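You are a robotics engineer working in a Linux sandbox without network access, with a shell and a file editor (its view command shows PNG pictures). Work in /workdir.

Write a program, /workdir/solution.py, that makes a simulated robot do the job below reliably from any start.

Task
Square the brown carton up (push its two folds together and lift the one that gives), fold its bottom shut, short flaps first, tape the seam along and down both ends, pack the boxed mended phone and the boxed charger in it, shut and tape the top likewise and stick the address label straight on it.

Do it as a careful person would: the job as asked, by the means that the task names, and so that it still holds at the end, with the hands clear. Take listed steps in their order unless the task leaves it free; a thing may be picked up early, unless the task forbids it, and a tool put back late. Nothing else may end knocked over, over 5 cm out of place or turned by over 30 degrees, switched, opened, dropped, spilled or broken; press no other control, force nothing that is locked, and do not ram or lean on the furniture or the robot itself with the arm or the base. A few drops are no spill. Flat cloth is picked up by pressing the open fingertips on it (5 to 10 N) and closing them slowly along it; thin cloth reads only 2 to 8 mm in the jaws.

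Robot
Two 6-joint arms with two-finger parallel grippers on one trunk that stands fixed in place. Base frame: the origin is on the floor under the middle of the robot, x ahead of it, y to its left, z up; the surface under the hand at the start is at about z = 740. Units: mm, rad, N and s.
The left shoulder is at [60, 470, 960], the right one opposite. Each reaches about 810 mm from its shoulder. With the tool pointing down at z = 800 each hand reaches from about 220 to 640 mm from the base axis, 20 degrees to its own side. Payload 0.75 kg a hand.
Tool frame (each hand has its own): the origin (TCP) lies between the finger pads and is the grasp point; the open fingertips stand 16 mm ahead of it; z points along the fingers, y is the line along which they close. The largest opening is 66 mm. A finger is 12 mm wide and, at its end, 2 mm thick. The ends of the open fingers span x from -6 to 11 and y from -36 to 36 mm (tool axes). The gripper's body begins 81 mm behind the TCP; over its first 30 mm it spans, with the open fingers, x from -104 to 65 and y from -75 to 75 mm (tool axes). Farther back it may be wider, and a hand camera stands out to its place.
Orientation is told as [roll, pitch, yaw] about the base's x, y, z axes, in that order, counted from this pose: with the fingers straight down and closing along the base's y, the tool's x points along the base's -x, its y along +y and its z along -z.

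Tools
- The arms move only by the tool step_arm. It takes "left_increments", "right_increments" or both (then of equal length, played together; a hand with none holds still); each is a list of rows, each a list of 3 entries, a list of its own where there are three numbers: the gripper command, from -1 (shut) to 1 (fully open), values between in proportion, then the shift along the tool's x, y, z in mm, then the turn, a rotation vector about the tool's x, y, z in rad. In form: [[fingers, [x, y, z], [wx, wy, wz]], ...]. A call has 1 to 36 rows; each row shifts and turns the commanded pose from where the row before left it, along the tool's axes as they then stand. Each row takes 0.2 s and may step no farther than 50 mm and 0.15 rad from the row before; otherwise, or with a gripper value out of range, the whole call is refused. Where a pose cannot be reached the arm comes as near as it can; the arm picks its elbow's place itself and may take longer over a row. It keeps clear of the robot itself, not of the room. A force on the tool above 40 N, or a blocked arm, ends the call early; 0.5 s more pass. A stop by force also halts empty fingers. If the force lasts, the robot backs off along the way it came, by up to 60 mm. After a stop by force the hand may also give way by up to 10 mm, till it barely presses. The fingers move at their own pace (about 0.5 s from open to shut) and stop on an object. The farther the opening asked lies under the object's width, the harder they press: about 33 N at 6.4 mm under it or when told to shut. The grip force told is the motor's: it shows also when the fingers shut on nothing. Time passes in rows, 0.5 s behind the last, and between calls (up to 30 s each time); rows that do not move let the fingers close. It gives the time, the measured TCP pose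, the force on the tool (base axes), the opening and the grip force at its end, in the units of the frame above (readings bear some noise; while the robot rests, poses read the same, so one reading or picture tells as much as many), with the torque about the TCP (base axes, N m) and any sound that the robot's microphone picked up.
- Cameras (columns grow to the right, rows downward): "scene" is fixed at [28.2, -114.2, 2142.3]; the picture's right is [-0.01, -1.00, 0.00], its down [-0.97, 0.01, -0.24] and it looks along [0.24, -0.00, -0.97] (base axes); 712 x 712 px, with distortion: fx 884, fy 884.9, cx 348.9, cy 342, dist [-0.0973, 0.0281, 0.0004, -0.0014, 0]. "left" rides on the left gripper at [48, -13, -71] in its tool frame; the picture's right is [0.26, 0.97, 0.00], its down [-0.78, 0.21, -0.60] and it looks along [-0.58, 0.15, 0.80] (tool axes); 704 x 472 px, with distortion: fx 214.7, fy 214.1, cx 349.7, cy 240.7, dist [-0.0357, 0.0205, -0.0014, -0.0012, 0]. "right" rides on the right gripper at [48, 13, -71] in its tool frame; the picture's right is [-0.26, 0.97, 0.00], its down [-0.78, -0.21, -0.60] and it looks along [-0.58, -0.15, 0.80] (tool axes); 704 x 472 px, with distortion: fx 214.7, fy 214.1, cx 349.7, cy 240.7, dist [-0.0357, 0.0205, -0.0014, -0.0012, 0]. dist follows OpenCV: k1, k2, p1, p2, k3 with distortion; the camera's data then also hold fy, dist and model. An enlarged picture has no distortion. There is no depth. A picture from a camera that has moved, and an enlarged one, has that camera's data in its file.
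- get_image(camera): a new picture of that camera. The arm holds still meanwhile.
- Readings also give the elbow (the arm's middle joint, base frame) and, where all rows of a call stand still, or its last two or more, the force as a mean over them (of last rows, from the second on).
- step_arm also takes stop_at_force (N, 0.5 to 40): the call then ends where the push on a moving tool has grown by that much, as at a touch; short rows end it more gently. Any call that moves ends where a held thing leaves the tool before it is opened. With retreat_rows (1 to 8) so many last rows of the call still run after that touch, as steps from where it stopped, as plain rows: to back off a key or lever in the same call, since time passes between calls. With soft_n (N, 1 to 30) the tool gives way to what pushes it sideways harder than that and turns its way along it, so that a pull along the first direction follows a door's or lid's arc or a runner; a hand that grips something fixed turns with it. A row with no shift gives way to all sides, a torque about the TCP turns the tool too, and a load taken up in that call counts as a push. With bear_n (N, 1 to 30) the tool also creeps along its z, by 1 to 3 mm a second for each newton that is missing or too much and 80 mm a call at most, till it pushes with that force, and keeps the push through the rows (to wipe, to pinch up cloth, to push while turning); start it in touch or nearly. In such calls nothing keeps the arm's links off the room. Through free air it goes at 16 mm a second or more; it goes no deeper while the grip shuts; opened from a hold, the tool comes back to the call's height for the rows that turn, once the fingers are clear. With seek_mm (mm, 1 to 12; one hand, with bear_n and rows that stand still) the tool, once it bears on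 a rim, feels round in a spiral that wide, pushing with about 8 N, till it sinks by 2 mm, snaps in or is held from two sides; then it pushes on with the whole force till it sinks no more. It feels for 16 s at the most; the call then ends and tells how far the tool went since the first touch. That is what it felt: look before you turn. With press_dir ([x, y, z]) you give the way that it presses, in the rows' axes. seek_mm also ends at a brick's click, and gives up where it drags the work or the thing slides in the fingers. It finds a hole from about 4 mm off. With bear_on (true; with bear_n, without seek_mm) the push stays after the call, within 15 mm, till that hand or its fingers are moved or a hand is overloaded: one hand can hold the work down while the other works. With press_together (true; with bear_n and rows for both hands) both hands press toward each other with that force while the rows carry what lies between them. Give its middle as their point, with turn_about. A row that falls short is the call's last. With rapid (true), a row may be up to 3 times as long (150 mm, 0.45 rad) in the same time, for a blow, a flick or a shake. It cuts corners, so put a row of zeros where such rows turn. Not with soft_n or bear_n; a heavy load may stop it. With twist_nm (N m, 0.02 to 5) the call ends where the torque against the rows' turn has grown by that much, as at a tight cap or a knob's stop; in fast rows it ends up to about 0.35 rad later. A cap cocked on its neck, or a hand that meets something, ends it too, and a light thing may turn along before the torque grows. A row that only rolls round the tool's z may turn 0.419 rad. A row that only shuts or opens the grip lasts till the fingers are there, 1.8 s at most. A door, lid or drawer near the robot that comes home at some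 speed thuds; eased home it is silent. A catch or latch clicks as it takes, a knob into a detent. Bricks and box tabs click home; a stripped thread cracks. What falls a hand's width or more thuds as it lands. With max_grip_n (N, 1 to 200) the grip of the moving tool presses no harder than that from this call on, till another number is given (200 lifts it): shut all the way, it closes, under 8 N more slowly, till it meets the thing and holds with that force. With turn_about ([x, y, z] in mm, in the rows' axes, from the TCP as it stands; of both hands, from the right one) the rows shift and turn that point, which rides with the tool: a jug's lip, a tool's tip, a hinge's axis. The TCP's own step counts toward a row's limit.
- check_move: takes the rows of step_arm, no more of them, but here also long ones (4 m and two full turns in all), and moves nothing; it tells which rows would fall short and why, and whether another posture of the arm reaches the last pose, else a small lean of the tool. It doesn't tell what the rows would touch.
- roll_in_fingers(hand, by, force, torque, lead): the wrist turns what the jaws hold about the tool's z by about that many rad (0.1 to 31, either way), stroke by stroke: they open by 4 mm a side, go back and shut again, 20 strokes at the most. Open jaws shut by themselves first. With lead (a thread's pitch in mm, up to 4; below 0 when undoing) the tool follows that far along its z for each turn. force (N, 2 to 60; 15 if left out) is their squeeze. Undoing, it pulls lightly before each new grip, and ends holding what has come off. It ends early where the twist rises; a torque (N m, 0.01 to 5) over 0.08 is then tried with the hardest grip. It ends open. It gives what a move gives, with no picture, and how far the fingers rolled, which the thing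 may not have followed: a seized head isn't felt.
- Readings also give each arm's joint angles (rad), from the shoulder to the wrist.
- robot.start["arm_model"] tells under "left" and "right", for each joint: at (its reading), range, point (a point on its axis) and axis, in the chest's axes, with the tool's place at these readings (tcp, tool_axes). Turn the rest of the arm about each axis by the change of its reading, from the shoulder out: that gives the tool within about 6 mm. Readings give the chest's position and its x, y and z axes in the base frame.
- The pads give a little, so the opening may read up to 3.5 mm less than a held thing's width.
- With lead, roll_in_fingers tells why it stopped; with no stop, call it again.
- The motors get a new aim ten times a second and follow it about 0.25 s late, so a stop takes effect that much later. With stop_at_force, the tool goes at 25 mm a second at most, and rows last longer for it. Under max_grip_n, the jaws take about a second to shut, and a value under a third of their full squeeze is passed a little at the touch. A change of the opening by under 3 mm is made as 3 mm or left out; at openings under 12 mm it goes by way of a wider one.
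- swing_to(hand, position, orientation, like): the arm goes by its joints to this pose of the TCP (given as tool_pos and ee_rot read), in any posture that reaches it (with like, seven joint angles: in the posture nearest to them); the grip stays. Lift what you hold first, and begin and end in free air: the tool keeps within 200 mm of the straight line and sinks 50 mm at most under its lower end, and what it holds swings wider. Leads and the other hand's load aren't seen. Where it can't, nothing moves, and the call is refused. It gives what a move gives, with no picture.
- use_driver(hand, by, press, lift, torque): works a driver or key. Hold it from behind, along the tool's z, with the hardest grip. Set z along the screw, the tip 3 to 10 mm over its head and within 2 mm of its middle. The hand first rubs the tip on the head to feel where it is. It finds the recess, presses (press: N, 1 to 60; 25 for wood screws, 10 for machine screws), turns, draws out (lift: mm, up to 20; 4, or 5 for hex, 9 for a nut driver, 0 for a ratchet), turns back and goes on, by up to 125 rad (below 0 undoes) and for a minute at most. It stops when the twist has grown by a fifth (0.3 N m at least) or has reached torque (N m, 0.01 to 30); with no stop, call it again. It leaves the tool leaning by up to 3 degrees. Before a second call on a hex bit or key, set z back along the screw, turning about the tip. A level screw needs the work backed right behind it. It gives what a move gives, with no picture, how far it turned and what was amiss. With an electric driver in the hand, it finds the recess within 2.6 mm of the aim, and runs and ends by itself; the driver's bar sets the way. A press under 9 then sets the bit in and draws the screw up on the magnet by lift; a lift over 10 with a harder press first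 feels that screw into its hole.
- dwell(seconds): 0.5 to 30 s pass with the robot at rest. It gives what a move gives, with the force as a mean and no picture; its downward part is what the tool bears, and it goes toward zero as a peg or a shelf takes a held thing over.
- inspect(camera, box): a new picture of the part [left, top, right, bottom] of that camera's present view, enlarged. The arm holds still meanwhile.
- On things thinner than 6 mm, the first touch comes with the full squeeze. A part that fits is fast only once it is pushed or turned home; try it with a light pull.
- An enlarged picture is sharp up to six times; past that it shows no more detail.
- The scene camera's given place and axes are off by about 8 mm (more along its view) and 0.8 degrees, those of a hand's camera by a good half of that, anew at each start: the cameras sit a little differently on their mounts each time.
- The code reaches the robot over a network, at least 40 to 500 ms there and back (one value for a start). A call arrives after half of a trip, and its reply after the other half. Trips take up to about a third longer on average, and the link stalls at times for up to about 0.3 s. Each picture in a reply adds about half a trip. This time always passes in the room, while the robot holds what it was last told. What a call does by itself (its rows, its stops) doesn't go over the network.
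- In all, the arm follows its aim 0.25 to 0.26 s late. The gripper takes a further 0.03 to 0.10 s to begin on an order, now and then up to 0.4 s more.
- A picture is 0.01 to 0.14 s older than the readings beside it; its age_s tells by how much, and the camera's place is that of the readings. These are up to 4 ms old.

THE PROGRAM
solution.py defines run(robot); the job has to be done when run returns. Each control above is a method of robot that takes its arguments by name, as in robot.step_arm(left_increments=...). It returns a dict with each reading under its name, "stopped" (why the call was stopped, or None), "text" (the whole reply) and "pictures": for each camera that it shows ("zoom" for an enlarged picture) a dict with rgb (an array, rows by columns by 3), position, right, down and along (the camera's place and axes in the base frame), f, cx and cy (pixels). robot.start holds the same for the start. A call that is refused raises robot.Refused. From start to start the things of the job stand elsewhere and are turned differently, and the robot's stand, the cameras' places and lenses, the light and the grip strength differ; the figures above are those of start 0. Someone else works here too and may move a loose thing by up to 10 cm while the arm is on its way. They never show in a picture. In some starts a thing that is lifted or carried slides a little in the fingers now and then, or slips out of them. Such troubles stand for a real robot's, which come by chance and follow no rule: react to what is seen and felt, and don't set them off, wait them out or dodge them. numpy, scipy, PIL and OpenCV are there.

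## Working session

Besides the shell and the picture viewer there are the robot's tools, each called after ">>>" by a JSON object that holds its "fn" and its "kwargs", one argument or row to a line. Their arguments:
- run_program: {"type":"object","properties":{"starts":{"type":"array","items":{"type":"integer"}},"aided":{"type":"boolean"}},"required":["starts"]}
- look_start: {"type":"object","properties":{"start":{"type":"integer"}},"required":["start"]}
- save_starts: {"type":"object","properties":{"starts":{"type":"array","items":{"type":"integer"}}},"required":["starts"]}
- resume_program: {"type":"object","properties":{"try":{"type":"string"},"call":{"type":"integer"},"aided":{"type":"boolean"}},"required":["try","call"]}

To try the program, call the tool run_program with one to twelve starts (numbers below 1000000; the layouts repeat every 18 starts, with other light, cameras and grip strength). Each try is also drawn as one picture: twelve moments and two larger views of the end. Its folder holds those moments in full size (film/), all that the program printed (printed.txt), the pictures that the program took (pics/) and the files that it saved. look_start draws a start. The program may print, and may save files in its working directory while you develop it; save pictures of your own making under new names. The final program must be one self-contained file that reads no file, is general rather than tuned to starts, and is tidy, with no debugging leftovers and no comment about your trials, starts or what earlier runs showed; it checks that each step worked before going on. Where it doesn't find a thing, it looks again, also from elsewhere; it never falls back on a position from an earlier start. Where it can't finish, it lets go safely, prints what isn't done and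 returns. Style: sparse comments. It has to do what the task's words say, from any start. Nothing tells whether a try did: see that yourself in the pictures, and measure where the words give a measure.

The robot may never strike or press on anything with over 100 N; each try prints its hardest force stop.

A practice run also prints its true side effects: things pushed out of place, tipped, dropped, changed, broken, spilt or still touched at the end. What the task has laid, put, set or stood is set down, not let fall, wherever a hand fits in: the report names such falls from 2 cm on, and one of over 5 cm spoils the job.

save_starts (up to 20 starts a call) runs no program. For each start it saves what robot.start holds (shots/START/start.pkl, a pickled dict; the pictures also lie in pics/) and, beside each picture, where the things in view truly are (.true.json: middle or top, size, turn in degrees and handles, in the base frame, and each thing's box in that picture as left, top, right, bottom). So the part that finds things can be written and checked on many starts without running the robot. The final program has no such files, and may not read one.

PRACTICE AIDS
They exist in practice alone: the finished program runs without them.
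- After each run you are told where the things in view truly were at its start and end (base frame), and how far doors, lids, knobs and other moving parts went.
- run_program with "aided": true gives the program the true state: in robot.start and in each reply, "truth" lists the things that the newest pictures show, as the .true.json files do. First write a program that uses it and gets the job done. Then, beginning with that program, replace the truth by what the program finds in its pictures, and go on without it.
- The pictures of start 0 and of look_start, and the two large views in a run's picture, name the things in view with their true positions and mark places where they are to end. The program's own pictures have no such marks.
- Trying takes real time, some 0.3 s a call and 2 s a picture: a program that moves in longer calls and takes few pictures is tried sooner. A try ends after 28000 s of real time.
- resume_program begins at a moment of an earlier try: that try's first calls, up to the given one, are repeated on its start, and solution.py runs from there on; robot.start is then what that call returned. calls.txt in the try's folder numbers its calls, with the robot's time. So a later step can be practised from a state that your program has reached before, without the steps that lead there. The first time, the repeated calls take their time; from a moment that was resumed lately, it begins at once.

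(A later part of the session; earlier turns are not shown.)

```bash
cd /workdir && sed -n 378,462p src/a_base.py; cat src/d_plan.py
```

```text
                        angles[side].append(self.arm[side].inverse(pose, angles[side][-1]))
                jump = max(np.abs(np.diff(q, axis=0)).max() for q in angles.values())
                if jump < 0.2:
                    break
                count = np.ceil(count) * min(jump / 0.17, 2)
            for side in ways:
                paths[side] += parts[side]
                joints[side] = angles[side][-1]
        self.play({side: path[1:] for side, path in paths.items()}, **options)

    def go(self, side, *way, **options):
        self.follow({side: way}, **options)

    def both(self, *pairs, **options):
        self.follow(dict(zip(SIDES, zip(*pairs))), **options)

    def glide(self, goals):
        """Moves in a straight line of the joint angles."""
        for count in range(2, 200):
            t = np.linspace(0, 1, count + 1)[:, None]
            lines = {side: self.arm[side].q_aim * (1 - t) + q * t for side, q in goals.items()}
            poses = {side: self.arm[side].forward(q) for side, q in lines.items()}
            if (all(np.abs(q[1] - q[0]).max() < 0.14 for q in lines.values()) and
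                    all(norm(np.diff(p, axis=0)).max() < 38 and norm(rotvec(R[1:] @ R[:-1].transpose(0, 2, 1))).max() < 0.12
                        for p, R in poses.values())):
                break
        self.play({side: [Pose(p, R, self.arm[side].aim.grip) for p, R in zip(*poses[side])][1:] for side in goals})

    def clearance(self, side):
        arm, other = self.arm[side], self.arm[SIDES[side == 'left']]
        obstacle = other.balls(other.q_aim, load=other.load)
        boxes = [TABLE_TOP, self.hull, *self.boxes.values()]

        def gaps(q):
            balls = arm.balls(q, load=arm.load)
            apart = norm(balls[..., None, :3] - obstacle[:, :3]) - balls[..., None, 3] - obstacle[:, 3]
            return np.concatenate([gaps_to(boxes, balls), np.stack([apart.min((-1, -2)), 100 * (12 - arm.strain(q))], -1)], -1)
        return gaps

    def route(self, side, goal, margin):
        """Joint angles to pass on a free way to the goal, if there is one."""
        arm, gaps = self.arm[side], self.clearance(side)
        start = arm.q_aim
        ends = [(q, gaps(q) - 3) for q in (start, goal)]

        def free(a, b):
            stops = [a] + wrist_flip(a, b) + [b]
            q = np.vstack([np.linspace(i, j, int(norm((j - i) * LEVER) / 14) + 2) for i, j in zip(stops, stops[1:])])
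            need = np.min([gap + margin / 200 * norm((q - end) * LEVER)[:, None] for end, gap in ends], 0)
            need = np.minimum(need, margin)
            return all((gaps(q[k::4]) >= need[k::4]).all() for k in range(min(4, len(q))))

        def shortened(way):
            k = next(k for k in range(len(way) - 1, 0, -1) if k == 1 or free(way[0], way[k]))
            return [way[k]] + (shortened(way[k:]) if k < len(way) - 1 else [])

        for rise in (0, 40, 90, 140):
            poses = between(*[Pose(*arm.forward(q)) for q in (start, goal)], 4)
            way = [arm.inverse(moved(pose, Z * rise), start + (goal - start) * t)
                   for pose, t in zip([Pose(*arm.forward(start))] + poses, np.linspace(0, 1, 5))]
            way = [start] + way * (rise > 0) + [goal]
            if (not rise or joint_margin(np.array(way[1:-1])).min() > 0.05) and all(map(free, way, way[1:])):
                return shortened(way)
        random = np.random.default_rng(0)
        trees, found = ([[start]], [[goal]]), []
        for i in range(900):
            k = i % 2
            branch = trees[k][random.integers(len(trees[k]))]
            if random.random() < 0.5:
                p, R = arm.forward(branch[-1])
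                p = p + random.normal(0, 50, 3) + Z * random.uniform(0, 130) - R[:, 2] * random.uniform(0, 90)
                q = arm.inverse(Pose(p, R), branch[-1])
            else:
                q = branch[-1] + ((goal, start)[k] - branch[-1]) * random.random() + random.normal(0, 130, 6) / LEVER
            if joint_margin(q) < 0.05 or abs(q[4]) < 0.3 or not free(branch[-1], q):
                continue
            trees[k].append(branch + [q])
            other = min(trees[1 - k], key=lambda b: norm((b[-1] - q) * LEVER))
            if free(q, other[-1]):
                found.append((branch + [q] + other[::-1])[::1 - 2 * k])
            if len(found) > 2 or found and i > 200:
                break
        return found and shortened(min(found, key=lambda w: norm(np.diff(w, axis=0) * LEVER).sum()))

    def travel(self, side, goal):


# ---------------------------------------------------------------- planning

Layout = namedtuple('Layout', 'flat items gun label boxes front clutter')
Spots = namedtuple('Spots', 'flat stood bottom taped flipped pack top')
SPLAYED, SHUT, LABEL_ASIDE, LABEL_SKEWS = (-20, -20), (90, 90), 28, (0, -10, -20)
PLAIN_GRASPS = [(0, 12, 0), (180, 12, 0)]
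ALL_GRASPS = [(way_round, tilt, roll) for tilt, roll, way_round in product((12, 25, 38), (0, -12, 12), (0, 180))]
PREFERRED = Spots(Lying(365, -120, -90, 2), Standing(380, -110, -90, RIM_ON_FLAPS), Standing(375, -150, 2, RIM_ON_FLAPS),
                  Standing(375, -150, 2, RIM_ON_FLAPS, SHUT, SHUT), Standing(380, -110, 0, RIM_UPRIGHT),
                  Standing(340, 0, -90, RIM_UPRIGHT, longs=SPLAYED), Standing(385, -150, 1, RIM_UPRIGHT))


def shortfall(value, wanted, unit_):
    return (np.maximum(wanted - value, 0) / unit_) ** 2


class Planner:
    """Chooses where on the table each stage is done, so that the hands reach it and keep off things."""

    def __init__(self, rig, layout):
        self.arm, self.layout = rig.arm, layout
        self.boxes = dict(layout.boxes, platform=PLATFORM, **gun_boxes(layout.gun))
        self.swept, self.room = [], None

    def way(self, side, way, load=None, skip=(), more=(), room=20):
        """The cost of a hand's way: little room in the joints, or little room to things."""
        arm = self.arm[side]
        q = max(arm.along(way), key=lambda q: joint_margin(q).min())
        balls = arm.balls(q, way[0].grip, load).reshape(-1, 4)
        self.swept.append(balls)
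        boxes = [box for name, box in self.boxes.items() if name not in skip] + list(more)
        return shortfall(joint_margin(q).min(), 0.25, 0.08) + shortfall(gaps_to(boxes, balls), room, 8).sum()

    def ways(self, pairs):
        return sum(self.way(side, way) for side, way in zip(SIDES, zip(*pairs)))

    def bodies(self, hulls):
        balls = np.vstack([outline(hull) for hull in hulls])
        self.swept.append(balls)
        return shortfall(gaps_to(self.boxes.values(), balls), 20, 6).sum()

    def rests(self, carton, overhang):
        near = outline(carton.hull(), 999)[:, 0].min()
        return self.bodies([carton.hull()]) + shortfall(near, self.layout.front - overhang, 8)

    def choose(self, options, cost, liking=0.3):
        """The cheapest option, with a liking for the early ones, and its cost."""
        mark = len(self.swept)
        best = options[np.argmin([cost(option) + liking * k for k, option in enumerate(options)])]
        del self.swept[mark:]
        return best, cost(best)

    def drag_grasp(self, flat, goal):
        return self.choose([(az, tilt, mount) for tilt, az, mount in product((33, 20, 45), (-70, -50, -90, -20, 0), (1, -1))],
                           lambda grasp: self.ways([drag_poses(flat.towards(goal, t), grasp) for t in (0, 0.5, 1)]), 0.05)

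    def fold_mount(self, flat):
        return self.choose((1, -1), lambda mount: self.ways([fold_poses(flat, *k, mount) for k in [(2, -20, 28, 12)] + RAISING[3::3]]))

    def swivel_mount(self, side, carton, goal, flap):
        return self.choose((1, -1), lambda mount: self.way(side, [swivel_pose(carton, goal, flap, mount, t, 60 * (t in (0, 1)))[0]
                                                                  for t in np.linspace(0, 1, 5)]))

    def label_skew(self, carton):
        label, place = self.layout.label, carton.at(0, LABEL_ASIDE, CARD)
        costs = [self.way('left', [label_pose(label.p, label.R[:, 0], skew, *k, 0) for k in ((-30, 50, 30), (15, 0, 15))], skip=['feeder'])
                 + self.way('left', [label_pose(place, carton.u, skew, *k, 24, -0.6) for k in ((15, 70), (15, 5), (-30, 30))])
                 + abs(skew) / 40 for skew in LABEL_SKEWS]
        return LABEL_SKEWS[np.argmin(costs)], min(costs)

    def squaring(self, flat):
        slide = [self.layout.flat.towards(flat, t) for t in (0.5, 1)]
        return (self.fold_mount(flat)[1] + self.rests(flat, 35) + self.bodies([k.hull() for k in slide]) / 4
                + self.way('right', [top_pose(flat, 100, 10, 12, 1), top_pose(flat, 100, 10, 12), top_pose(flat, 131, 8)]))

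    def standing(self, flat, stood):
        poses, hulls = standing_way(flat._replace(angle=90), stood)
        return self.ways(poses) + self.bodies(hulls[3:-2:2])

    def shorts(self, carton):
        return self.ways([short_poses(carton, *k) for k in ((0, 60, 35), (0, -12, 20), (90,), (170,))]) + self.rests(carton, 10)

    def swivel(self, side, carton, goal, flap):
        hulls = [swivel_pose(carton, goal, flap, 1, t)[1] for t in np.linspace(0, 1, 7)[1:-1]]
        near = min(outline(hull, 999)[:, 0].min() for hull in hulls)
        return self.swivel_mount(side, carton, goal, flap)[1] + self.bodies(hulls) + shortfall(near, self.layout.front - 40, 8)

    def sealing(self, carton):
        way = [roller_pose(carton, SQUARE_HOLD, *k, yaw=-1) for k in TAPING]
        stretch = max(norm((pose.p - SHOULDER['right'])[:2]) for pose in way)
        return (self.ways([long_poses(carton, *k) for k in ((-20, 55, 45), (0, -12, 20), (90,))]) + self.rests(carton, 30)
                + self.way('left', [hold_pose(carton, 58), hold_pose(carton), hold_pose(carton, aside=True)])
                + self.way('right', way, gun_balls(), skip=('gun', 'roll')) + shortfall(-stretch, -585, 7))

    def flipping(self, taped, flipped):
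        poses, hulls = flipping_way(taped, flipped)
        return (self.ways(poses) + self.bodies(hulls[3:-2:2]) + self.rests(flipped._replace(longs=SPLAYED), 10)
                + self.ways([splay_poses(flipped, *k) for k in SPLAYING[::3]]))

    def packing(self, carton):
        way = [item_grasp(Box(carton.at(*k), turn(Z, carton.az + 90), ITEMS['phone'] / 2), *PLAIN_GRASPS[0])[0]
               for k in ((-18, 0, 115), (38, 0, -70))]
        return (self.shorts(carton) + self.way('left', way, skip=ITEMS)
                + sum(self.grasp(name, self.boxes[name], carton.hull())[1] for name in ITEMS if name in self.boxes))

    def labelling(self, carton):
        return self.sealing(carton) + self.label_skew(carton)[1] + self.way('right', [dab_pose(carton, a, LABEL_ASIDE, 40) for a in (-40, 40)])

    def packed(self, stage):
        """A stage's cost when the items no longer lie on the table."""
        def cost(*spots):
            boxes, self.boxes = self.boxes, {name: box for name, box in self.boxes.items() if name not in ITEMS}
            total, self.boxes = stage(*spots), boxes
            return total
        return cost

    def stages(self):
        """Each stage's cost, with the spots that it depends on."""
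        return [(self.squaring, 0), (self.standing, 0, 1), (self.shorts, 1), (lambda a, b: self.swivel('right', a, b, 0), 1, 2),
                (self.sealing, 2), (lambda a, b: a.off(b) / 20, 2, 3), (self.flipping, 3, 4),
                (lambda a, b: self.swivel('left', a._replace(longs=SPLAYED), b.facing(90), 1), 4, 5),
                (self.packing, 5), (self.packed(lambda a, b: self.swivel('left', a.facing(90), b, 1)), 5, 6),
                (self.packed(self.labelling), 6)]

    def improve(self, spots, steps, span):
        spots, known = list(spots), {}

        def cost(k, spot):
            trial = spots[:k] + [spot] + spots[k + 1:]
            total = (spot.off(PREFERRED[k]) / 100) ** 2 + ((spot.az - PREFERRED[k].az) / 15) ** 2
            for i, (stage, *needs) in enumerate(self.stages()):
                if k in needs:
                    key = (i, *[trial[n] for n in needs])
                    if key not in known:
                        known[key] = stage(*key[1:])
                    total += known[key]
            self.swept.clear()
            return total

        for step, k in product(steps, range(len(spots))):
            spot, offsets = spots[k], np.arange(-span, span + 1) * step
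            spot = min([spot._replace(x=spot.x + dx, y=spot.y + dy) for dx in (0, step, -step) for dy in offsets], key=lambda s: cost(k, s))
            spots[k] = min([spot._replace(az=spot.az + d) for d in (0, 2.5, -2.5)], key=lambda s: cost(k, s))
        return Spots(*spots)

    def grasp(self, name, item, hull, options=PLAIN_GRASPS):
        def cost(option):
            pose = item_grasp(item, *option)[0]
            return (self.way('left', [moved(pose, Z * 70), pose], skip=[name], more=[hull], room=10)
                    + 0.5 * (1 + pose.R[:, 0] @ heading(-20)))
        return self.choose(options, cost)

    def parking(self, name, item, carton):
        """Where an item is out of the work's way; where it lies, if that will do."""
        others = [box for other, box in self.boxes.items() if other != name]
        if gaps_to([item], self.room)[0] > 12 and self.grasp(name, item, carton.hull())[1] < 3:
            return item
        best = np.inf, None
        places = [item._replace(centre=vec(x, y, item.centre[2]), R=turn(Z, az))
                  for x, y, az in product(range(210, 560, 15), range(60, 480, 15), (0, -30, -60, -90, 30, 60))]
        for place in sorted(places, key=lambda place: norm(place.centre - item.centre)):
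            cost = norm(place.centre - item.centre) / 100
            if cost > best[0]:
                break
            needs = [place._replace(half=half) for half in (place.half + 5, vec(25, 50, place.half[2]))]
            if gaps_to(needs, self.layout.clutter).min() > 2:
                cost += shortfall(gaps_to(others, np.vstack([outline(box, 15) for box in needs])), 15, 6).sum()
                if cost < best[0]:
                    cost += shortfall(gaps_to([place], self.room)[0], 20, 12)
                if cost < best[0]:
                    best = min(best, (cost + self.grasp(name, place, carton.hull())[1], place), key=lambda k: k[0])
        if best[1] is None:
            raise Failed(f'no room to set the {name} aside')
        return best[1]

    def arrange(self):
        """The carton's spots, and the items' places meanwhile."""
        spots = self.improve(self.improve(PREFERRED, (40, 40), 4), (20, 20, 10), 1)
        for stage, *needs in self.stages()[:9]:
            stage(*[spots[n] for n in needs])
        room = np.vstack(self.swept)
        self.room = room[room[:, 2] - room[:, 3] < TABLE + 80]
        for name in ('phone', 'charger'):
            self.boxes[name] = self.parking(name, self.layout.items[name], spots.pack)
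        spots = self.improve(spots, (10, 10, 10), 1)
        return spots, {name: self.boxes.pop(name) for name in ITEMS}
```

```bash
cd /workdir && sed -n 1,290p src/g_job.py
```

```text
# --------------------------------------------------------------------- job

TRIES = 4


class Job:
    """The steps. Each one looks first and checks last, so that it can be tried again."""

    def __init__(self, robot):
        self.rig = Rig(robot)
        self.left, self.right = self.rig.arm.values()
        self.sight = Sight(self.rig)
        self.gun_home = self.held_gun = self.held_item = self.held_label = self.grasp = self.sealed = None

    def steps(self):
        return [('find the things', self.survey),
                ('make room', self.clear_away),
                ('square the carton up', self.square_up),
                ('stand it bottom up', self.stand_up),
                ('fold the short bottom flaps', lambda: self.fold_shorts(self.spots.stood)),
                ('turn it for taping', lambda: self.swivel('right', 0, self.spots.bottom, 90)),
                ('fold the long bottom flaps', lambda: self.fold_longs(self.spots.bottom)),
                ('tape the bottom', lambda: self.tape(self.spots.bottom)),
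                ('turn it over', self.turn_over),
                ('spread the top flaps', self.spread),
                ('turn it for packing', lambda: self.swivel('left', 1, self.spots.pack.facing(90), 90)),
                ('pack the charger', lambda: self.pack('charger', 38, 12, 6)),
                ('pack the phone', lambda: self.pack('phone', -18, 2, 0)),
                ('fold the short top flaps', lambda: self.fold_shorts(self.spots.pack)),
                ('turn it for taping', lambda: self.swivel('left', 1, self.spots.top, -90)),
                ('fold the long top flaps', lambda: self.fold_longs(self.spots.top)),
                ('tape the top', lambda: self.tape(self.spots.top)),
                ('stick the label on', self.label)]

    def attempt(self, step):
        for tries_left in range(TRIES)[::-1]:
            try:
                return step()
            except Failed as reason:
                print('Trying again:' if tries_left else 'Giving up:', reason)
                self.withdraw()
                if not tries_left:
                    raise

    def withdraw(self):
        """Backs off, puts down what is held and parks the arms."""
        for side, arm in self.rig.arm.items():
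            if np.allclose(arm.q_aim, PARK[side]):
                continue
            with suppress(Failed):
                if arm.load is not None and arm.gap < 10 and not self.held_label:
                    self.released(side)
                if arm.load is None and arm.gap > 2 and arm.aim.grip == -1:
                    self.rig.fingers(side, min(1.0, (arm.gap + 25) / 33 - 1))
                self.rig.go(side, moved(arm.aim, -arm.aim.R[:, 2] * 30 * (arm.load is None) + Z * 10), moved(arm.aim, Z * 80), step=12)
        for _ in range(2):
            with suppress(Failed):
                if self.held_gun:
                    self.rig.park('left')
                    self.return_gun()
                if self.held_item:
                    self.set_down(self.places[self.held_item[0]])
                return self.rig.park()

    def released(self, side):
        self.rig.arm[side].empty()
        if side == 'right':
            self.held_gun = None
        else:
            self.held_item = self.held_label = None

    def note(self, carton):
        self.carton, self.rig.hull = carton, carton.hull()
        return carton

    def look(self, **expected):
        """The carton as it is seen with both arms out of the way."""
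        self.note(self.carton._replace(**expected))
        self.rig.park()
        return self.note(self.sight.carton(self.carton))

    def survey(self):
        layout = self.sight.survey()
        self.planner = Planner(self.rig, layout)
        self.spots, self.places = self.planner.arrange()
        self.rig.boxes = self.planner.boxes
        self.rig.boxes.update(layout.items)
        self.gun, self.feeder = layout.gun, layout.label
        self.note(layout.flat)

    # ------------------------------------------------------------ the items

    def find(self, name):
        self.rig.park()
        self.rig.boxes[name] = self.sight.item(name, self.rig.boxes[name])
        return self.rig.boxes[name]

    def pick(self, name):
        rig, item = self.rig, self.find(name)
        self.grasp = self.planner.grasp(name, item, rig.hull, ALL_GRASPS)[0]
        at, held = item_grasp(item, *self.grasp)
        rig.enter('left', [moved(at, Z * 70), at])
        self.sight.confirm(name, 'left')
        rig.go('left', at, step=12)
        if abs(rig.fingers('left', -1.0, 25) - 2 * item.half[1]) > 6:
            raise Failed(f'the {name} was not gripped')
        self.hold(name, held)
        rig.go('left', moved(self.left.aim, Z * 30), step=10)
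        self.check_grip(name)

    def hold(self, name, held):
        self.held_item = name, held
        self.left.load = box_balls(held, self.rig.boxes[name].half)

    def check_grip(self, name):
        if self.left.gap < 20:
            self.released('left')
            raise Failed(f'the {name} slipped out')

    def set_down(self, place):
        rig, (name, held) = self.rig, self.held_item
        item = rig.boxes.pop(name)
        try:
            way_round = self.planner.grasp(name, place, rig.hull, [(k, self.grasp[1], 0) for k in (0, 180)])[0][0]
            axes = turn(Z, azimuth(place.R[:, 0]) + way_round)
            centre = vec(*place.centre[:2], TABLE + item.half[2])
            rig.enter('left', [held_pose(centre + Z * height, axes, held) for height in (35, 0)])
            self.check_grip(name)
            held = self.sight.held_item(held, item.half)
            rig.go('left', held_pose(centre + Z * 15, axes, held), held_pose(centre, axes, held), step=8)
            item = Box(centre, axes, item.half)
        finally:
            rig.boxes[name] = item
        rig.fingers('left', 1.0)
        self.released('left')
        rig.go('left', moved(self.left.aim, Z * 70))

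    def clear_away(self):
        """Sets aside the items that lie where the work is done."""
        for name in ('phone', 'charger'):
            item, place = self.find(name), self.places[name]
            if norm(item.centre - place.centre) < 15:
                continue
            if any(gaps_to([self.rig.boxes[other]], outline(place, 10))[0] < 15 for other in ITEMS if other != name):
                place = self.places[name] = self.planner.parking(name, item, self.spots.pack)
            if place is not item:
                self.pick(name)
                self.set_down(place)
                if norm(self.find(name).centre - place.centre) > 15:
                    raise Failed(f'the {name} is not where it was put')

    def pack(self, name, along, fall, tilt):
        rig = self.rig
        carton = self.settle(self.spots.pack, 35)
        if not self.sight.inside(name, carton):
            self.pick(name)
            if self.grasp[1] > 12:
                self.set_down(self.places[name])
                raise Failed(f'the {name} had to be fetched nearer first')
            half, held = rig.boxes[name].half, self.held_item[1]

            def pose(along, height, tilt=0, grip=None):
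                axes = turn(carton.v, -tilt) @ turn(Z, carton.az + 90)
                return held_pose(vec(*carton.at(along)[:2], FLOOR + half[2] + height), axes, held, grip)

            rig.enter('left', [pose(-18, 190), pose(along, fall, tilt)])
            self.check_grip(name)
            held = self.sight.held_item(held, half)
            self.hold(name, held)
            rig.go('left', pose(-18, 185), pose(-18, 120), step=12)
            self.check_grip(name)
            held = self.sight.held_item(held, half)
            rig.go('left', pose(-18, 112), pose(-18, fall + 12), pose(along, fall, tilt), step=10)
            rig.fingers('left', 0.85)
            self.released('left')
            rig.go('left', pose(along, fall + 25, tilt), pose(-18, 150), pose(-18, 185), step=12)
        if not self.sight.inside(name, self.look()):
            raise Failed(f'the {name} is not in the carton')
        del rig.boxes[name]

    # ----------------------------------------------------------- the carton

    def slide(self, flat, goal):
        rig, grasp = self.rig, self.planner.drag_grasp(flat, goal)[0]
        way = [drag_poses(flat.towards(goal, t), grasp, 0, 7) for t in np.linspace(0, 1, 4)]
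        hover = 40 + 2 * flat.hull().half[2]
        rig.enter_both([drag_poses(flat, grasp, hover)] + way)
        self.sight.confirm('carton')
        self.note(goal)
        rig.both(drag_poses(flat, grasp, 8), way[0], step=15)
        rig.both(*way, step=10)
        rig.both(drag_poses(goal, grasp), drag_poses(goal, grasp, hover), step=15)

    def settle(self, spot, tolerance):
        """The carton as it is seen, after it has been brought to its spot if it was off it."""
        for _ in range(3):
            carton = self.note(self.look().facing(spot.az))
            if carton.off(spot) < tolerance or isinstance(carton, Lying) and carton.angle > 50:
                return carton
            if isinstance(carton, Lying):
                self.slide(carton, spot)
            else:
                self.carry(next(shifting_way(carton, spot)), carton.towards(spot, 1))
            tolerance += 6
        raise Failed('the carton could not be brought to its place')

    def feel_heights(self, poses):
        """Rests both hands on known levels, and puts the arms' heights right by them."""
        rig = self.rig
        for _ in range(3):
            rig.both([moved(pose, Z * 25) for pose in poses], [moved(pose, Z * 8) for pose in poses])
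            rig.both([Pose(pose.p - Z * 5, pose.R, pose.grip, -Z * 3) for pose in poses], step=3)
            errors = [(pose.p - arm.p + (pose.R - arm.R) @ vec(0, -33 * (pose.grip > 0), TIP))[2]
                      for pose, arm in zip(poses, rig.arm.values())]
            rig.both([moved(pose, Z * 20) for pose in poses])
            for arm, error in zip(rig.arm.values(), errors):
                arm.shift += Z * error  # in place: the hand's camera shares it
            if max(errors) < 3:
                return
        raise Failed('the table is not where it was expected')

    def raise_walls(self, flat):
        rig, mount = self.rig, self.planner.fold_mount(flat)[0]
        rest = [k for k in RAISING if k[0] > flat.angle + 2]

        def poses(*k):
            return fold_poses(flat, *k, mount)

        left, right = apart = poses(flat.angle, -20, 28, 12)
        rig.enter_both([(moved(left, Z * 70), moved(right, Z * 60)), apart] + [poses(*k) for k in rest[::3]])
        self.sight.confirm('carton')
        if flat.angle < 4:
            self.feel_heights((left, moved(right, Z * 2.4 - flat.u * 185)))
        rig.both((moved(left, Z * 20), moved(right, Z * 20)))
        rig.both(apart, poses(flat.angle, -4, 28, 12), step=6)
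        squeeze = np.interp(flat.angle, *np.transpose(RAISING)[:2])
        rig.both(poses(flat.angle, squeeze, 28, 12), step=4)
        rig.both(*[poses(*k) for k in rest], step=8)
        rig.go('right', *[top_pose(flat, 88, *k, 1.0) for k in ((13, -6), (9, 0), (8, 5), (8, 12))], step=4, twist=0.04)
        rig.go('left', moved(self.left.aim, Z * 10 - flat.u * 10), moved(self.left.aim, Z * 100 - flat.u * 60),
               moved(self.left.aim, Z * 170 - flat.u * 140))
        rig.go('right', top_pose(flat, 100, 10, 12, 1.0), step=6)
        rig.go('right', *[top_pose(flat, 100, 10, 12, grip) for grip in np.linspace(0.8, -0.6, 8)], step=2)
        rig.go('right', top_pose(flat, 100, 10, 0), top_pose(flat, 100, 10), twist=0.05)

    def lean_walls(self, flat, start, end):
        """Bends the walls past square and holds them there, since the folds spring back."""
        rig = self.rig
        rig.go('right', *[top_pose(flat, angle, 8) for angle in np.linspace(start, end, 10)], step=8)
        rig.dwell(25)
        rig.go('right', *[top_pose(flat, angle, 3) for angle in np.linspace(end, 100, 6)], step=8)
        rig.go('right', top_pose(flat, 92, 0), top_pose(flat, 88, -15), step=5)
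        rig.go('right', moved(self.right.aim, Z * 60))

    def square_up(self):
        flat = self.settle(self.spots.flat, 12)
        if flat.angle < 84:
            self.raise_walls(flat)
            self.lean_walls(flat, 100, 131)
        if not 84 <= self.look(angle=90).angle < 102:
            raise Failed('the carton is not square')

    def carry(self, way, outcome):
        rig = self.rig
        rig.enter_both(way)
        self.sight.confirm('carton')
        self.note(outcome)
        rig.both(*way[1:3], step=20)
        rig.both(way[3], step=5)
        rig.both(*way[4:-3], step=15, twist=0.08)
        rig.both(*way[-3:-1], step=5)
        rig.both(way[-1], step=12)

    def stand_up(self):
        tube = self.look()
        if isinstance(tube, Lying):
            self.carry(next(standing_way(tube, self.spots.stood)), self.spots.stood)
        if not isinstance(self.look(), Standing):
            raise Failed('the carton does not stand')

    def start_flaps(self, carton, poses, angles):
        """Bends in each flap that is still open, while the other hand keeps the carton from sliding."""
        def pair(k, angle, off, back):
            return [poses(carton, angle, 46, off)[i] if i == k else poses(carton, 0, -12, back)[i] for i in (0, 1)]

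        for k, start in enumerate(angles):
            if start < 20:
                self.rig.both(pair(k, start, 30, 40), pair(k, start, 14, 10), step=20)
```

```bash
cd /workdir && sed -n 291,560p src/g_job.py; cat dev/harness.py
```

```text
                self.rig.both(*[pair(k, angle, 0, 0) for angle in np.linspace(start, 55, 6)], step=6)
                self.rig.both(pair(k, 20, 15, 15), pair(k, 0, 40, 45), step=15)

    def fold_shorts(self, spot):
        rig, carton = self.rig, self.settle(spot, 35)
        rig.enter_both([short_poses(carton, 0, 60, 35), short_poses(carton, 90), short_poses(carton, 170)])
        self.sight.confirm('carton')
        self.start_flaps(carton, short_poses, carton.shorts)
        rig.both(short_poses(carton, 0, 40, 15))
        rig.both(*[short_poses(carton, angle) for angle in np.linspace(0, 175, 17)], step=12)
        rig.dwell(25)
        rig.both(*[short_poses(carton, angle) for angle in np.linspace(175, 70, 8)], short_poses(carton, 30, 120, 20), step=20)
        if min(self.look(shorts=(93, 93)).shorts) < 78:
            raise Failed('a short flap has sprung back')

    def swivel(self, side, flap, goal, by):
        rig = self.rig
        carton = self.note(self.look().facing(goal.az - by / 2))
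        if carton.off(goal) > 15:
            mount = self.planner.swivel_mount(side, carton, goal, flap)[0]

            def pose(t, height, grip=-1.0, along=0):
                return swivel_pose(carton, goal, flap, mount, t, height, grip, along)[0]

            way = [pose(t, 1) for t in np.linspace(0, 1, 8)]
            rig.enter(side, [pose(0, 60, 0.0)] + way)
            self.sight.confirm('carton')
            rig.go(side, pose(0, 0, 0.0))
            if rig.fingers(side, -1.0, 20 if 'phone' in rig.boxes else 200) < 1:
                raise Failed('the flap was not gripped')
            self.note(carton.towards(goal, 1))
            rig.go(side, *way, step=12, twist=0.08)
            if side == 'right':  # the drag skews the untaped walls: go through their play and halfway back
                rig.go(side, pose(1, 1, along=16), step=4)
                rig.go(side, pose(1, 1, along=9), step=2)
            rig.fingers(side, 0.0)
            rig.go(side, moved(rig.arm[side].aim, -rig.arm[side].aim.R[:, 2] * 60))
            if self.look().off(goal) > 20:
                raise Failed('the carton did not follow the hand')

    def fold_longs(self, spot):
        rig, carton = self.rig, self.settle(spot, 35)
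        rig.enter_both([long_poses(carton, min(carton.longs), 55, 45), long_poses(carton, 0, -12), long_poses(carton, 90)])
        self.sight.confirm('carton')
        self.start_flaps(carton, long_poses, carton.longs[::-1])
        rig.both(long_poses(carton, 10, 46, 15))
        rig.both(*[long_poses(carton, angle) for angle in np.linspace(10, 100, 10)], step=8)
        rig.dwell(20)
        rig.both(*[long_poses(carton, angle) for angle in (80, 60, 40)], long_poses(carton, 30, 90, 40), step=15)
        if min(self.look(longs=(53, 53)).longs) < 36:
            raise Failed('a long flap did not fold')

    def turn_over(self):
        if self.look().level == RIM_ON_FLAPS:
            carton = self.settle(self.spots.taped, 25)
            self.carry(next(flipping_way(carton, self.spots.flipped)), self.spots.flipped)
        if self.look().level != RIM_UPRIGHT:
            raise Failed('the carton is not upright')

    def spread(self):
        rig, carton = self.rig, self.settle(self.spots.flipped, 35)
        way = [splay_poses(carton, *k) for k in SPLAYING]
        rig.enter_both(way)
        self.sight.confirm('carton')
        rig.both(*way[1:3], step=12)
        rig.both(*way[3:7], step=8)
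        rig.both(*way[7:], step=12)
        if max(self.look(longs=SPLAYED).longs) > -8:
            raise Failed('a long flap did not stay open')

    # ------------------------------------------------------------- the tape

    def find_gun(self):
        self.gun = self.sight.gun(self.gun)
        self.rig.boxes.update(gun_boxes(self.gun))

    def take_gun(self):
        rig, gun = self.rig, self.gun
        way = lift_way(gun)
        rig.enter('right', [moved(way[0], Z * 80)._replace(grip=1.0)] + way)
        self.sight.confirm('gun', 'right')
        rig.go('right', moved(way[0], Z * 25), way[0], step=15)
        if abs(rig.fingers('right', -1.0) - 22) > 5:
            raise Failed('the tape gun was not gripped')
        self.gun_home, self.held_gun, self.right.load = self.gun_home or gun, SQUARE_HOLD, gun_balls()
        rig.go('right', *way[1:7], step=12)
        rig.go('right', *way[7:], step=15)
        self.right.weight = GUN_WEIGHT
        self.measure_gun()

    def measure_gun(self):
        if self.right.gap < 10:
            self.released('right')
            raise Failed('the tape gun slipped out')
        held = self.held_gun = self.sight.held_gun(self.held_gun)
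        self.right.point, self.right.load = held.p + held.R @ ROLLER, gun_balls(held)

    def return_gun(self):
        rig = self.rig
        rig.boxes.update(gun_boxes(self.gun_home))
        rig.enter('right', lift_way(self.gun_home, self.held_gun)[::-1])
        self.measure_gun()
        way = lift_way(self.gun_home, self.held_gun)[::-1]
        rig.go('right', *way[:4], step=15)
        self.right.weight = 2.5
        rig.go('right', *way[4:], step=12)
        self.measure_gun()
        rig.go('right', lift_way(self.gun_home, self.held_gun)[0], step=5, twist=0.05)
        rig.fingers('right', 1.0)
        self.released('right')
        self.gun = self.gun_home
        rig.go('right', moved(self.right.aim, Z * 90))

    def roll(self, *keys, push=ZERO, **options):
        self.rig.go('right', *[self.roller_pose(key, push) for key in keys], **options)

    def roller_pose(self, key, push):
        """Where the forearm would reach its stop, the gun is turned a little off the seam."""
        for yaw in range(9):
            pose = roller_pose(self.carton, self.held_gun, *key, push=push, yaw=yaw)
            if joint_margin(self.right.inverse(pose, self.right.q_aim)) > 0.04:
                break
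        return pose

    def tape_wall(self, end, keys):
        """Rolls along an end wall. The gun gives in the fingers, so the hand wrings it until it presses hard enough."""
        press = -self.carton.u * end * 5
        self.roll((end * 134, *keys[0]), step=10)
        self.measure_gun()
        self.roll((end * 134, *keys[0]), (end * 126, *keys[0]), step=5)
        self.rig.hears('rip')
        for wring in -end * np.arange(0, 28, 3):
            self.roll((end * 124, *keys[0], wring), push=press)
            if -end * self.right.torque @ self.carton.v > 0.92:
                break
        self.roll(*[(end * 124, *key, wring) for key in keys[1:]], push=press, step=4)
        if not self.rig.hears('rip'):
            raise Failed('no tape was laid on the end wall')
        return wring

    def tape_seam(self):
        rig, carton, up = self.rig, self.carton, 15.0
        self.roll((128, -7, 0), (128, 26, 0), (106, 26, 0), step=6, twist=0.07)
        self.measure_gun()
        for along in (106, 106, 82, 58, 34, 34, 10, -14, -38, -62, -86, -106):
            self.roll((along, up, np.interp(along, (-108, -10, 30, 106), (22, 12, 3, 0))), push=-Z * 7.5, step=6)
            up = np.clip(up + 0.8 * self.right.lag()[2], 0, 24)
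            if along == 34 and self.left.aim.push[2] > -19:
                rig.go('left', hold_pose(carton, 25), hold_pose(carton, 20, aside=True), hold_pose(carton, 0, 20, True), step=10)
        self.roll((-108, up + 3, 22), (-122, up + 3, 45), (-133, 3, 62), step=5, twist=0.07)

    def cut_tape(self, wring):
        self.rig.hears('snap')
        for tilt in (50, 46, 42, 38, 34, 30):
            self.roll((-124 - 0.4 * max(0, 40 - tilt), -49, tilt, wring), push=self.carton.u * 4)
            if self.rig.hears('snap'):
                break
        self.roll((-128, -49, tilt, wring / 2), (-142, -40, 40, wring / 2), (-150, 40, 40), step=10)

    def tape(self, spot):
        if self.sealed != spot:
            self.lay_tape(self.settle(spot, 22))
            self.sealed = spot
            self.return_gun()
            self.rig.go('left', hold_pose(self.carton, 40, aside=True), step=10)
        if not self.sight.taped(self.look()):
            self.sealed = None
            raise Failed('the tape does not cover the seam')

    def lay_tape(self, carton):
        rig = self.rig
        self.find_gun()
        rig.enter('left', [hold_pose(carton, 58), hold_pose(carton), hold_pose(carton, aside=True)])
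        self.sight.confirm('carton')
        rig.go('left', hold_pose(carton, 40), hold_pose(carton, 0, 17), step=8)
        self.note(carton._replace(longs=SHUT))
        self.take_gun()
        rig.enter('right', [roller_pose(carton, self.held_gun, *k) for k in [(148, -25, 0)] + TAPING])
        self.measure_gun()
        self.tape_wall(1, [(-51, 0), (-7, 0)])
        self.tape_seam()
        self.cut_tape(self.tape_wall(-1, [(-16, 63), (-30, 61), (-48, 56)]))

    # ------------------------------------------------------------ the label

    def take_label(self, skew):
        rig = self.rig
        label = self.feeder = self.sight.label(self.feeder)
        rig.boxes['feeder'] = feeder_box(label)
        if not self.label_waits():
            raise Failed('there is no label on the feeder')

        def pose(*k):
            return label_pose(label.p, label.R[:, 0], skew, *k)

        rig.enter('left', [pose(-30, 50, 30, 0.0), pose(-15, 0, 15), pose(15, 0, 15), pose(-20, 70, 15)])
        self.sight.confirm('label', 'left')
        rig.go('left', pose(-25, 10, 18), pose(-15, 0, 15), step=15)
        rig.go('left', pose(15, -0.5, 15), step=8)
        rig.fingers('left', -1.0, 20)
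        self.held_label, self.left.load = True, vec((0, 0, TIP + 35, 80))
        rig.go('left', pose(12, 10, 15), pose(0, 30, 15), step=4)
        rig.go('left', pose(-20, 70, 15), step=8)
        rig.go('left', pose(-20, 130, 15))

    def label_waits(self):
        return self.sight.label_at(self.feeder.p, azimuth(self.feeder.R[:, 0])) is not None

    def stick_label(self, carton):
        rig, skew = self.rig, self.planner.label_skew(carton)[0]
        if not self.held_label:
            self.take_label(skew)
        slid = ZERO

        def pose(depth, height, grip=None):
            axis = heading(carton.az - skew / 5 - slid[2])  # held askew, the label turns a little as it lies down
            return label_pose(carton.at(-slid[0], LABEL_ASIDE - slid[1], CARD), axis, skew, depth, height, 24, grip)

        def dab(along):
            rig.go('right', dab_pose(carton, along, LABEL_ASIDE, 20), dab_pose(carton, along, LABEL_ASIDE, 4))
            rig.go('right', dab_pose(carton, along, LABEL_ASIDE, 0, 8), step=3)

        rig.enter('left', [pose(15, 115), pose(15, 5)])
        self.sight.confirm('carton')
        seen = self.sight.held_label(skew)
        if seen is not None:
            slid = seen - np.clip(seen, (-4, -4, -4), (6, 4, 2))
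        elif self.label_waits():
            self.released('left')
            raise Failed('the label was not gripped')
        rig.go('left', pose(15, 80))
        rig.go('left', pose(15, 45), pose(15, 5), step=6)
        rig.enter('right', [dab_pose(carton, along, LABEL_ASIDE, 50) for along in (40, -40)])
        dab(40)
        rig.go('left', pose(15, 8, -0.6))
        self.released('left')
        rig.dwell(1)
        rig.go('left', pose(-20, 16), step=5)
        rig.go('left', pose(-60, 70))
        for along in (0, -40):
            rig.go('right', moved(self.right.aim, Z * 20))
            dab(along)
        rig.go('right', moved(self.right.aim, Z * 60))

    def label(self):
        self.stick_label(self.settle(self.spots.top, 150 if self.held_label else 35))
        carton = self.look().facing(0)
        az = self.sight.label_at(carton.at(0, LABEL_ASIDE, CARD), carton.az)
        if az is None or abs(az - carton.az) > 6:
            raise Failed('the label is not on straight')


def run(robot):
    job = Job(robot)
    steps = job.steps()
    for k, (_, step) in enumerate(steps):
        try:
            job.attempt(step)
        except Failed:
            print('Not done:', '; '.join(what for what, _ in steps[k:]))
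            return
    print('The carton is packed, taped and labelled.')


# ---- practice harness
import pickle,base64,time,traceback
LOG=open('log.txt','w') if not globals().get('OFFLINE') else open('/tmp/log.txt','w')
T={};NOW={};SHOTS=[];N=[0]
def log(*a): print(N[0],*a,file=LOG,flush=True)
def fm(v): return '['+' '.join(f'{x:.0f}' for x in np.ravel(v))+']'
def fc(c):
    if isinstance(c,Lying): return f'L({c.x:.0f},{c.y:.0f},{c.az:.0f}) th{c.angle:.1f}'
    if isinstance(c,Standing): return f'S({c.x:.0f},{c.y:.0f},{c.az:.0f}) z{c.level:.0f} s{fm(c.shorts)} l{fm(c.longs)} k{c.skew:.1f}'
    return str(c)
def absorb(r):
    if r.get('truth'):
        NOW.clear()
        for t in r['truth']: NOW[t['name'].replace('brown carton ','')]=t
        T.update(NOW)
_call=Rig.call
def call(self,name,**k):
    try: r=_call(self,name,**k)
    except Failed as e: N[0]+=REFUSED_COUNTS;log(name,'REFUSED',e);raise
    N[0]+=1;absorb(r)
    if name in('step_arm','dwell'):
        sides=[s for s in SIDES if s+'_increments' in k or name=='dwell'];self.pending=(name,sides,len(k.get(sides[0]+'_increments',[])),r.get('heard'),r['stopped'],r.get('clock'))
        if r['stopped'] or name=='dwell' or 'max_grip_n' in k: flush(self)
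    elif r.get('stopped') or r.get('heard'): log(name,r.get('stopped'),r.get('heard'))
    return r
REFUSED_COUNTS=1
def flush(rig):
    p=rig.__dict__.pop('pending',None)
    if p: log(p[0][:4],p[2],f't{p[5]:.0f}',' '.join(f'{s[0]}{fm(a.p)} e{fm(a.lag())} F{fm(a.force)} Ty{a.torque[1]:.2f} g{a.gap:.1f}' for s in p[1] for a in [rig.arm[s]]),p[3] or '',p[4] or '')
_play=Rig.play
def play(self,paths,**o):
    for side in paths:
        if self.arm[side].command is None: self.swing(side,self.arm[side].q)
    size=4 if any(self.arm[s].weight>3 for s in paths) else 36
    self.rows(*next(iter(paths.items())))
    for i in range(0,min(map(len,paths.values())),size): _play(self,{s:p[i:i+size] for s,p in paths.items()},**o);flush(self)
Rig.call,Rig.play=call,play
_view=Eyes.view
def view(self,picture,camera):
    v=_view(self,picture,camera);v.n=N[0];SHOTS.append(v);return v
Eyes.view=view
def true_carton(guess):
    t=T['brown carton'];P=lambda k:vec(*NOW[k]['pivot'])
    th=next((a+b*NOW[k]['now'] for k,a,b in(('left wall',0,1),('right wall',0,1),('back wall',180,-1)) if k in NOW),None)
    if th is None: th=T['left wall']['now']
    if t['tilt']<20 and t['centre'][2]<760: return Lying(*t['centre'][:2],t['yaw'],th)
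    if abs(t['tilt']-90)>12: raise Failed(f'carton tumbled {t}')
    c=vec(*t['centre']);e='bottom' if c[2]>830 else 'top';w=heading(t['yaw']);n=across(w);n=n*np.sign(n@(vec(*T['inside']['top'])-c))
    cs,sn=cos_sin(th);m=c+n*76.8*sn+w*75*cs;az=guess.az+wrap(t['yaw']-guess.az,180);u,v=heading(az),heading(az+90)
    longs,shorts=list(getattr(guess,'longs',(0,0))),list(getattr(guess,'shorts',(0,0)))
    for k,d,axis,out in(('front',-n,v,longs),('back',n,v,longs),('left',-w,u,shorts),('right',w,u,shorts)):
        if f'{k} {e} flap' in NOW: out[int(d@axis>0)]=NOW[f'{k} {e} flap']['now']
    return Standing(*m[:2],az,RIM_ON_FLAPS if e=='bottom' else RIM_UPRIGHT,tuple(shorts),tuple(longs),(90-th)*np.sign((w@u)*(n@v)))
NAMES={'charger':'boxed charger','phone':'boxed mended phone'}
def true_item(name):
    t=T[NAMES[name]];half=ITEMS[name]/2
    if t['tilt']>45: half=half[[0,2,1]]
    return Box(vec(*t['centre']),turn(Z,t['yaw']),half)
def true_gun():
    t=T['red tape gun'];Q=turn(Z,t['yaw']);return Frame(vec(*t['centre'])-Q@GUN_MIDDLE,Q)
def true_label():
    t=T['address label'];return Frame(vec(*t['centre']),turn(Z,wrap(t['yaw']+90,180)))
class Free: pass
class TrueSight: pass
def true_held_gun(a):
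    t=T['red tape gun'];c,h=(a.R.T@(vec(*p)-a.p) for p in(t['centre'],t['handles'][0]));d=DOWN@(c-h)
    G=DOWN@turn(Y,-np.degrees(np.arctan2(d[2],d[0])))@turn(Z,np.degrees(np.arctan2(d[1],np.hypot(d[0],d[2])))-10.3)
    return Frame(c-G@GUN_MIDDLE,G)
def par(h,h0): R=h.R@h0.R.T;return np.r_[h.p+h.R@GRASP-h0.p-h0.R@GRASP,np.degrees(rotvec(R))]
SCORE=[0]
_refine=refine
def refine(*a,**k):
    f=_refine(*a,**k);SCORE.append(f.score);return f
def versus(s,k,a,r):
    if r is None: return 'None'
    if k=='carton':
        try: t=true_carton(r)
        except Exception as e: return fc(r)+f' truth? {e}'
        return f"{fc(r)} sc{s.found['carton'][1]:.2f} err{fm([r.x-t.x,r.y-t.y,wrap(r.az-t.az,180)])}"+('' if type(t) is type(r) and t.level==r.level else ' WRONG STATE')+(f' true th{t.angle}' if isinstance(t,Lying) else f' true k{t.skew:.1f}')
    if k=='item': t=true_item(a[0]);return f"{a[0]} {fm(r.centre)} sc{s.found[a[0]][1]:.2f} err{fm([*(r.centre-t.centre),wrap(azimuth(r.R[:,0])-azimuth(t.R[:,0]),180)])}"
    if k in('gun','label'): t=true_gun() if k=='gun' else true_label();return f"{fm(r.p)} {azimuth(r.R[:,0]):.0f} sc{s.found[k][1]:.2f} err{fm([*(r.p-t.p),wrap(azimuth(r.R[:,0])-azimuth(t.R[:,0]))])}"
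    if k=='held_gun':
        arm=s.rig.arm['right'];t=true_held_gun(arm);return f"{fm(par(r,SQUARE_HOLD))} sc{max(SCORE[2::2]):.2f} true{fm(par(t,SQUARE_HOLD))} roller err{fm(arm.R@(r.p+r.R@ROLLER-t.p-t.R@ROLLER))}"
    if k=='held_item': return f"{fm(r.p-a[0].p)} {fm(np.degrees(rotvec(r.R@a[0].R.T)))} sc{max(SCORE[2::2]):.2f}"
    if k=='survey': return ' '.join([fc(r.flat),*[versus(s,'item',[n],b) for n,b in r.items.items()],versus(s,'gun',0,r.gun),versus(s,'label',0,r.label),f'front {r.front}'])
    return str(np.round(r,1)) if k in('held_label','label_at') else str(r)
def plain(x):
    if hasattr(x,'_fields'): return (type(x).__name__,[plain(k) for k in x],'nt')
    if isinstance(x,dict): return {k:plain(v) for k,v in x.items()}
    if isinstance(x,(tuple,list)): return type(x)(plain(k) for k in x)
    if type(x).__name__ in('Job','Rig','Arm','Planner','Eyes','View','Free','Sight','TrueSight','Recorded'): return (type(x).__name__,id(x),'ref')
    return x
def freeze(root,skip=('robot','rgb','swept','cache','found','near')):
    objs={}
    def walk(x):
        if isinstance(x,dict): [walk(v) for v in x.values()]
        elif isinstance(x,(tuple,list)): [walk(v) for v in x]
        elif isinstance(plain(x),tuple) and id(x) not in objs:
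            d={k:v for k,v in x.__dict__.items() if k not in skip};objs[id(x)]=plain(d);walk(d)
    walk(root);return plain(root),objs
def thaw(frozen):
    root,objs=frozen;made={}
    def up(x):
        if isinstance(x,tuple) and len(x)==3 and isinstance(x[2],str) and x[2]=='nt': return globals()[x[0]](*[up(k) for k in x[1]])
        if isinstance(x,tuple) and len(x)==3 and isinstance(x[2],str) and x[2]=='ref':
            if x[1] not in made: c=globals()[x[0]];made[x[1]]=o=c.__new__(c);o.__dict__.update(up(objs[x[1]]))
            return made[x[1]]
        if isinstance(x,dict): return {k:up(v) for k,v in x.items()}
        if isinstance(x,(tuple,list)): return type(x)(up(k) for k in x)
        return x
    return up(root)
RECORD=[]
class Recorded:
    def __init__(s,inner): s.inner=inner
    def __getattr__(s,k):
        if k=='inner' or k.startswith('__'): raise AttributeError(k)
        f=getattr(s.inner,k)
        if not callable(f): return f
        def g(*a):
            SHOTS.clear();del SCORE[1:];r=None;t0=time.process_time()
            try: r=f(*a);return r
            finally:
                try: text=versus(s.inner,k,a,r) if k!='confirm' else a[0]+fm(vec(*SCORE[1:])*100)
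                except Exception as e: text=f'{fc(r)} ({e!r})'
                log('SEE',k,text,f'{time.process_time()-t0:.1f}s')
                RECORD.append(freeze(dict(kind=k,args=a,result=r,views=list(SHOTS),arm=s.inner.rig.arm,truth=dict(NOW),step=STEP[0])))
        return g
STEP=[0]
def run(robot):
    first=0;absorb(robot.start)
    if RESUME:
        import zlib
        first,N[0],known,st=pickle.loads(zlib.decompress(base64.b64decode(RESUME)));job=thaw(st);T.update(known);job.rig.robot=robot;job.rig.boxes=job.planner.boxes;job.planner.swept=[]
        job.sight=job.sight.inner
        job.sight.found={}
    else: job=Job(robot)
    job.sight=Recorded(job.sight);steps=job.steps();t0=time.process_time();line=[]
    try:
        for k in range(first,min(len(steps),UNTIL)):
            STEP[0]=k
            if k: pickle.dump((k,N[0],T,freeze(job)),open(f'mark_{k}.pkl','wb'))
            log('==== STEP',k,steps[k][0])
            def step():
                try: steps[k][1]()
                except Failed as e: log('FAILED',e,'<'.join(f'{f.name}:{f.lineno}' for f in traceback.extract_tb(e.__traceback__)[::-1]));print(f'  @{N[0]} step {k}',end=' ');raise
            job.attempt(step);log('DONE',fc(job.carton))
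            if k in SHOW: print(k,fc(job.carton))
            if k==17 and 'address label' in T:
                c=true_carton(job.carton.facing(0));t=T['address label'];d=vec(*t['centre'])-c.at(0);print('label',fm([d@c.u,d@c.v,d[2]]),'skew',round(wrap(t['yaw']+90-c.az,180),1),t['tilt'])
        else:
            if UNTIL<len(steps): pickle.dump((UNTIL,N[0],T,freeze(job)),open(f'mark_{UNTIL}.pkl','wb'))
    except Failed: print('NOT DONE from',k,steps[k][0])
    finally: pickle.dump(RECORD,open('record.pkl','wb'));print('calls',N[0],'cpu',round(time.process_time()-t0))
```

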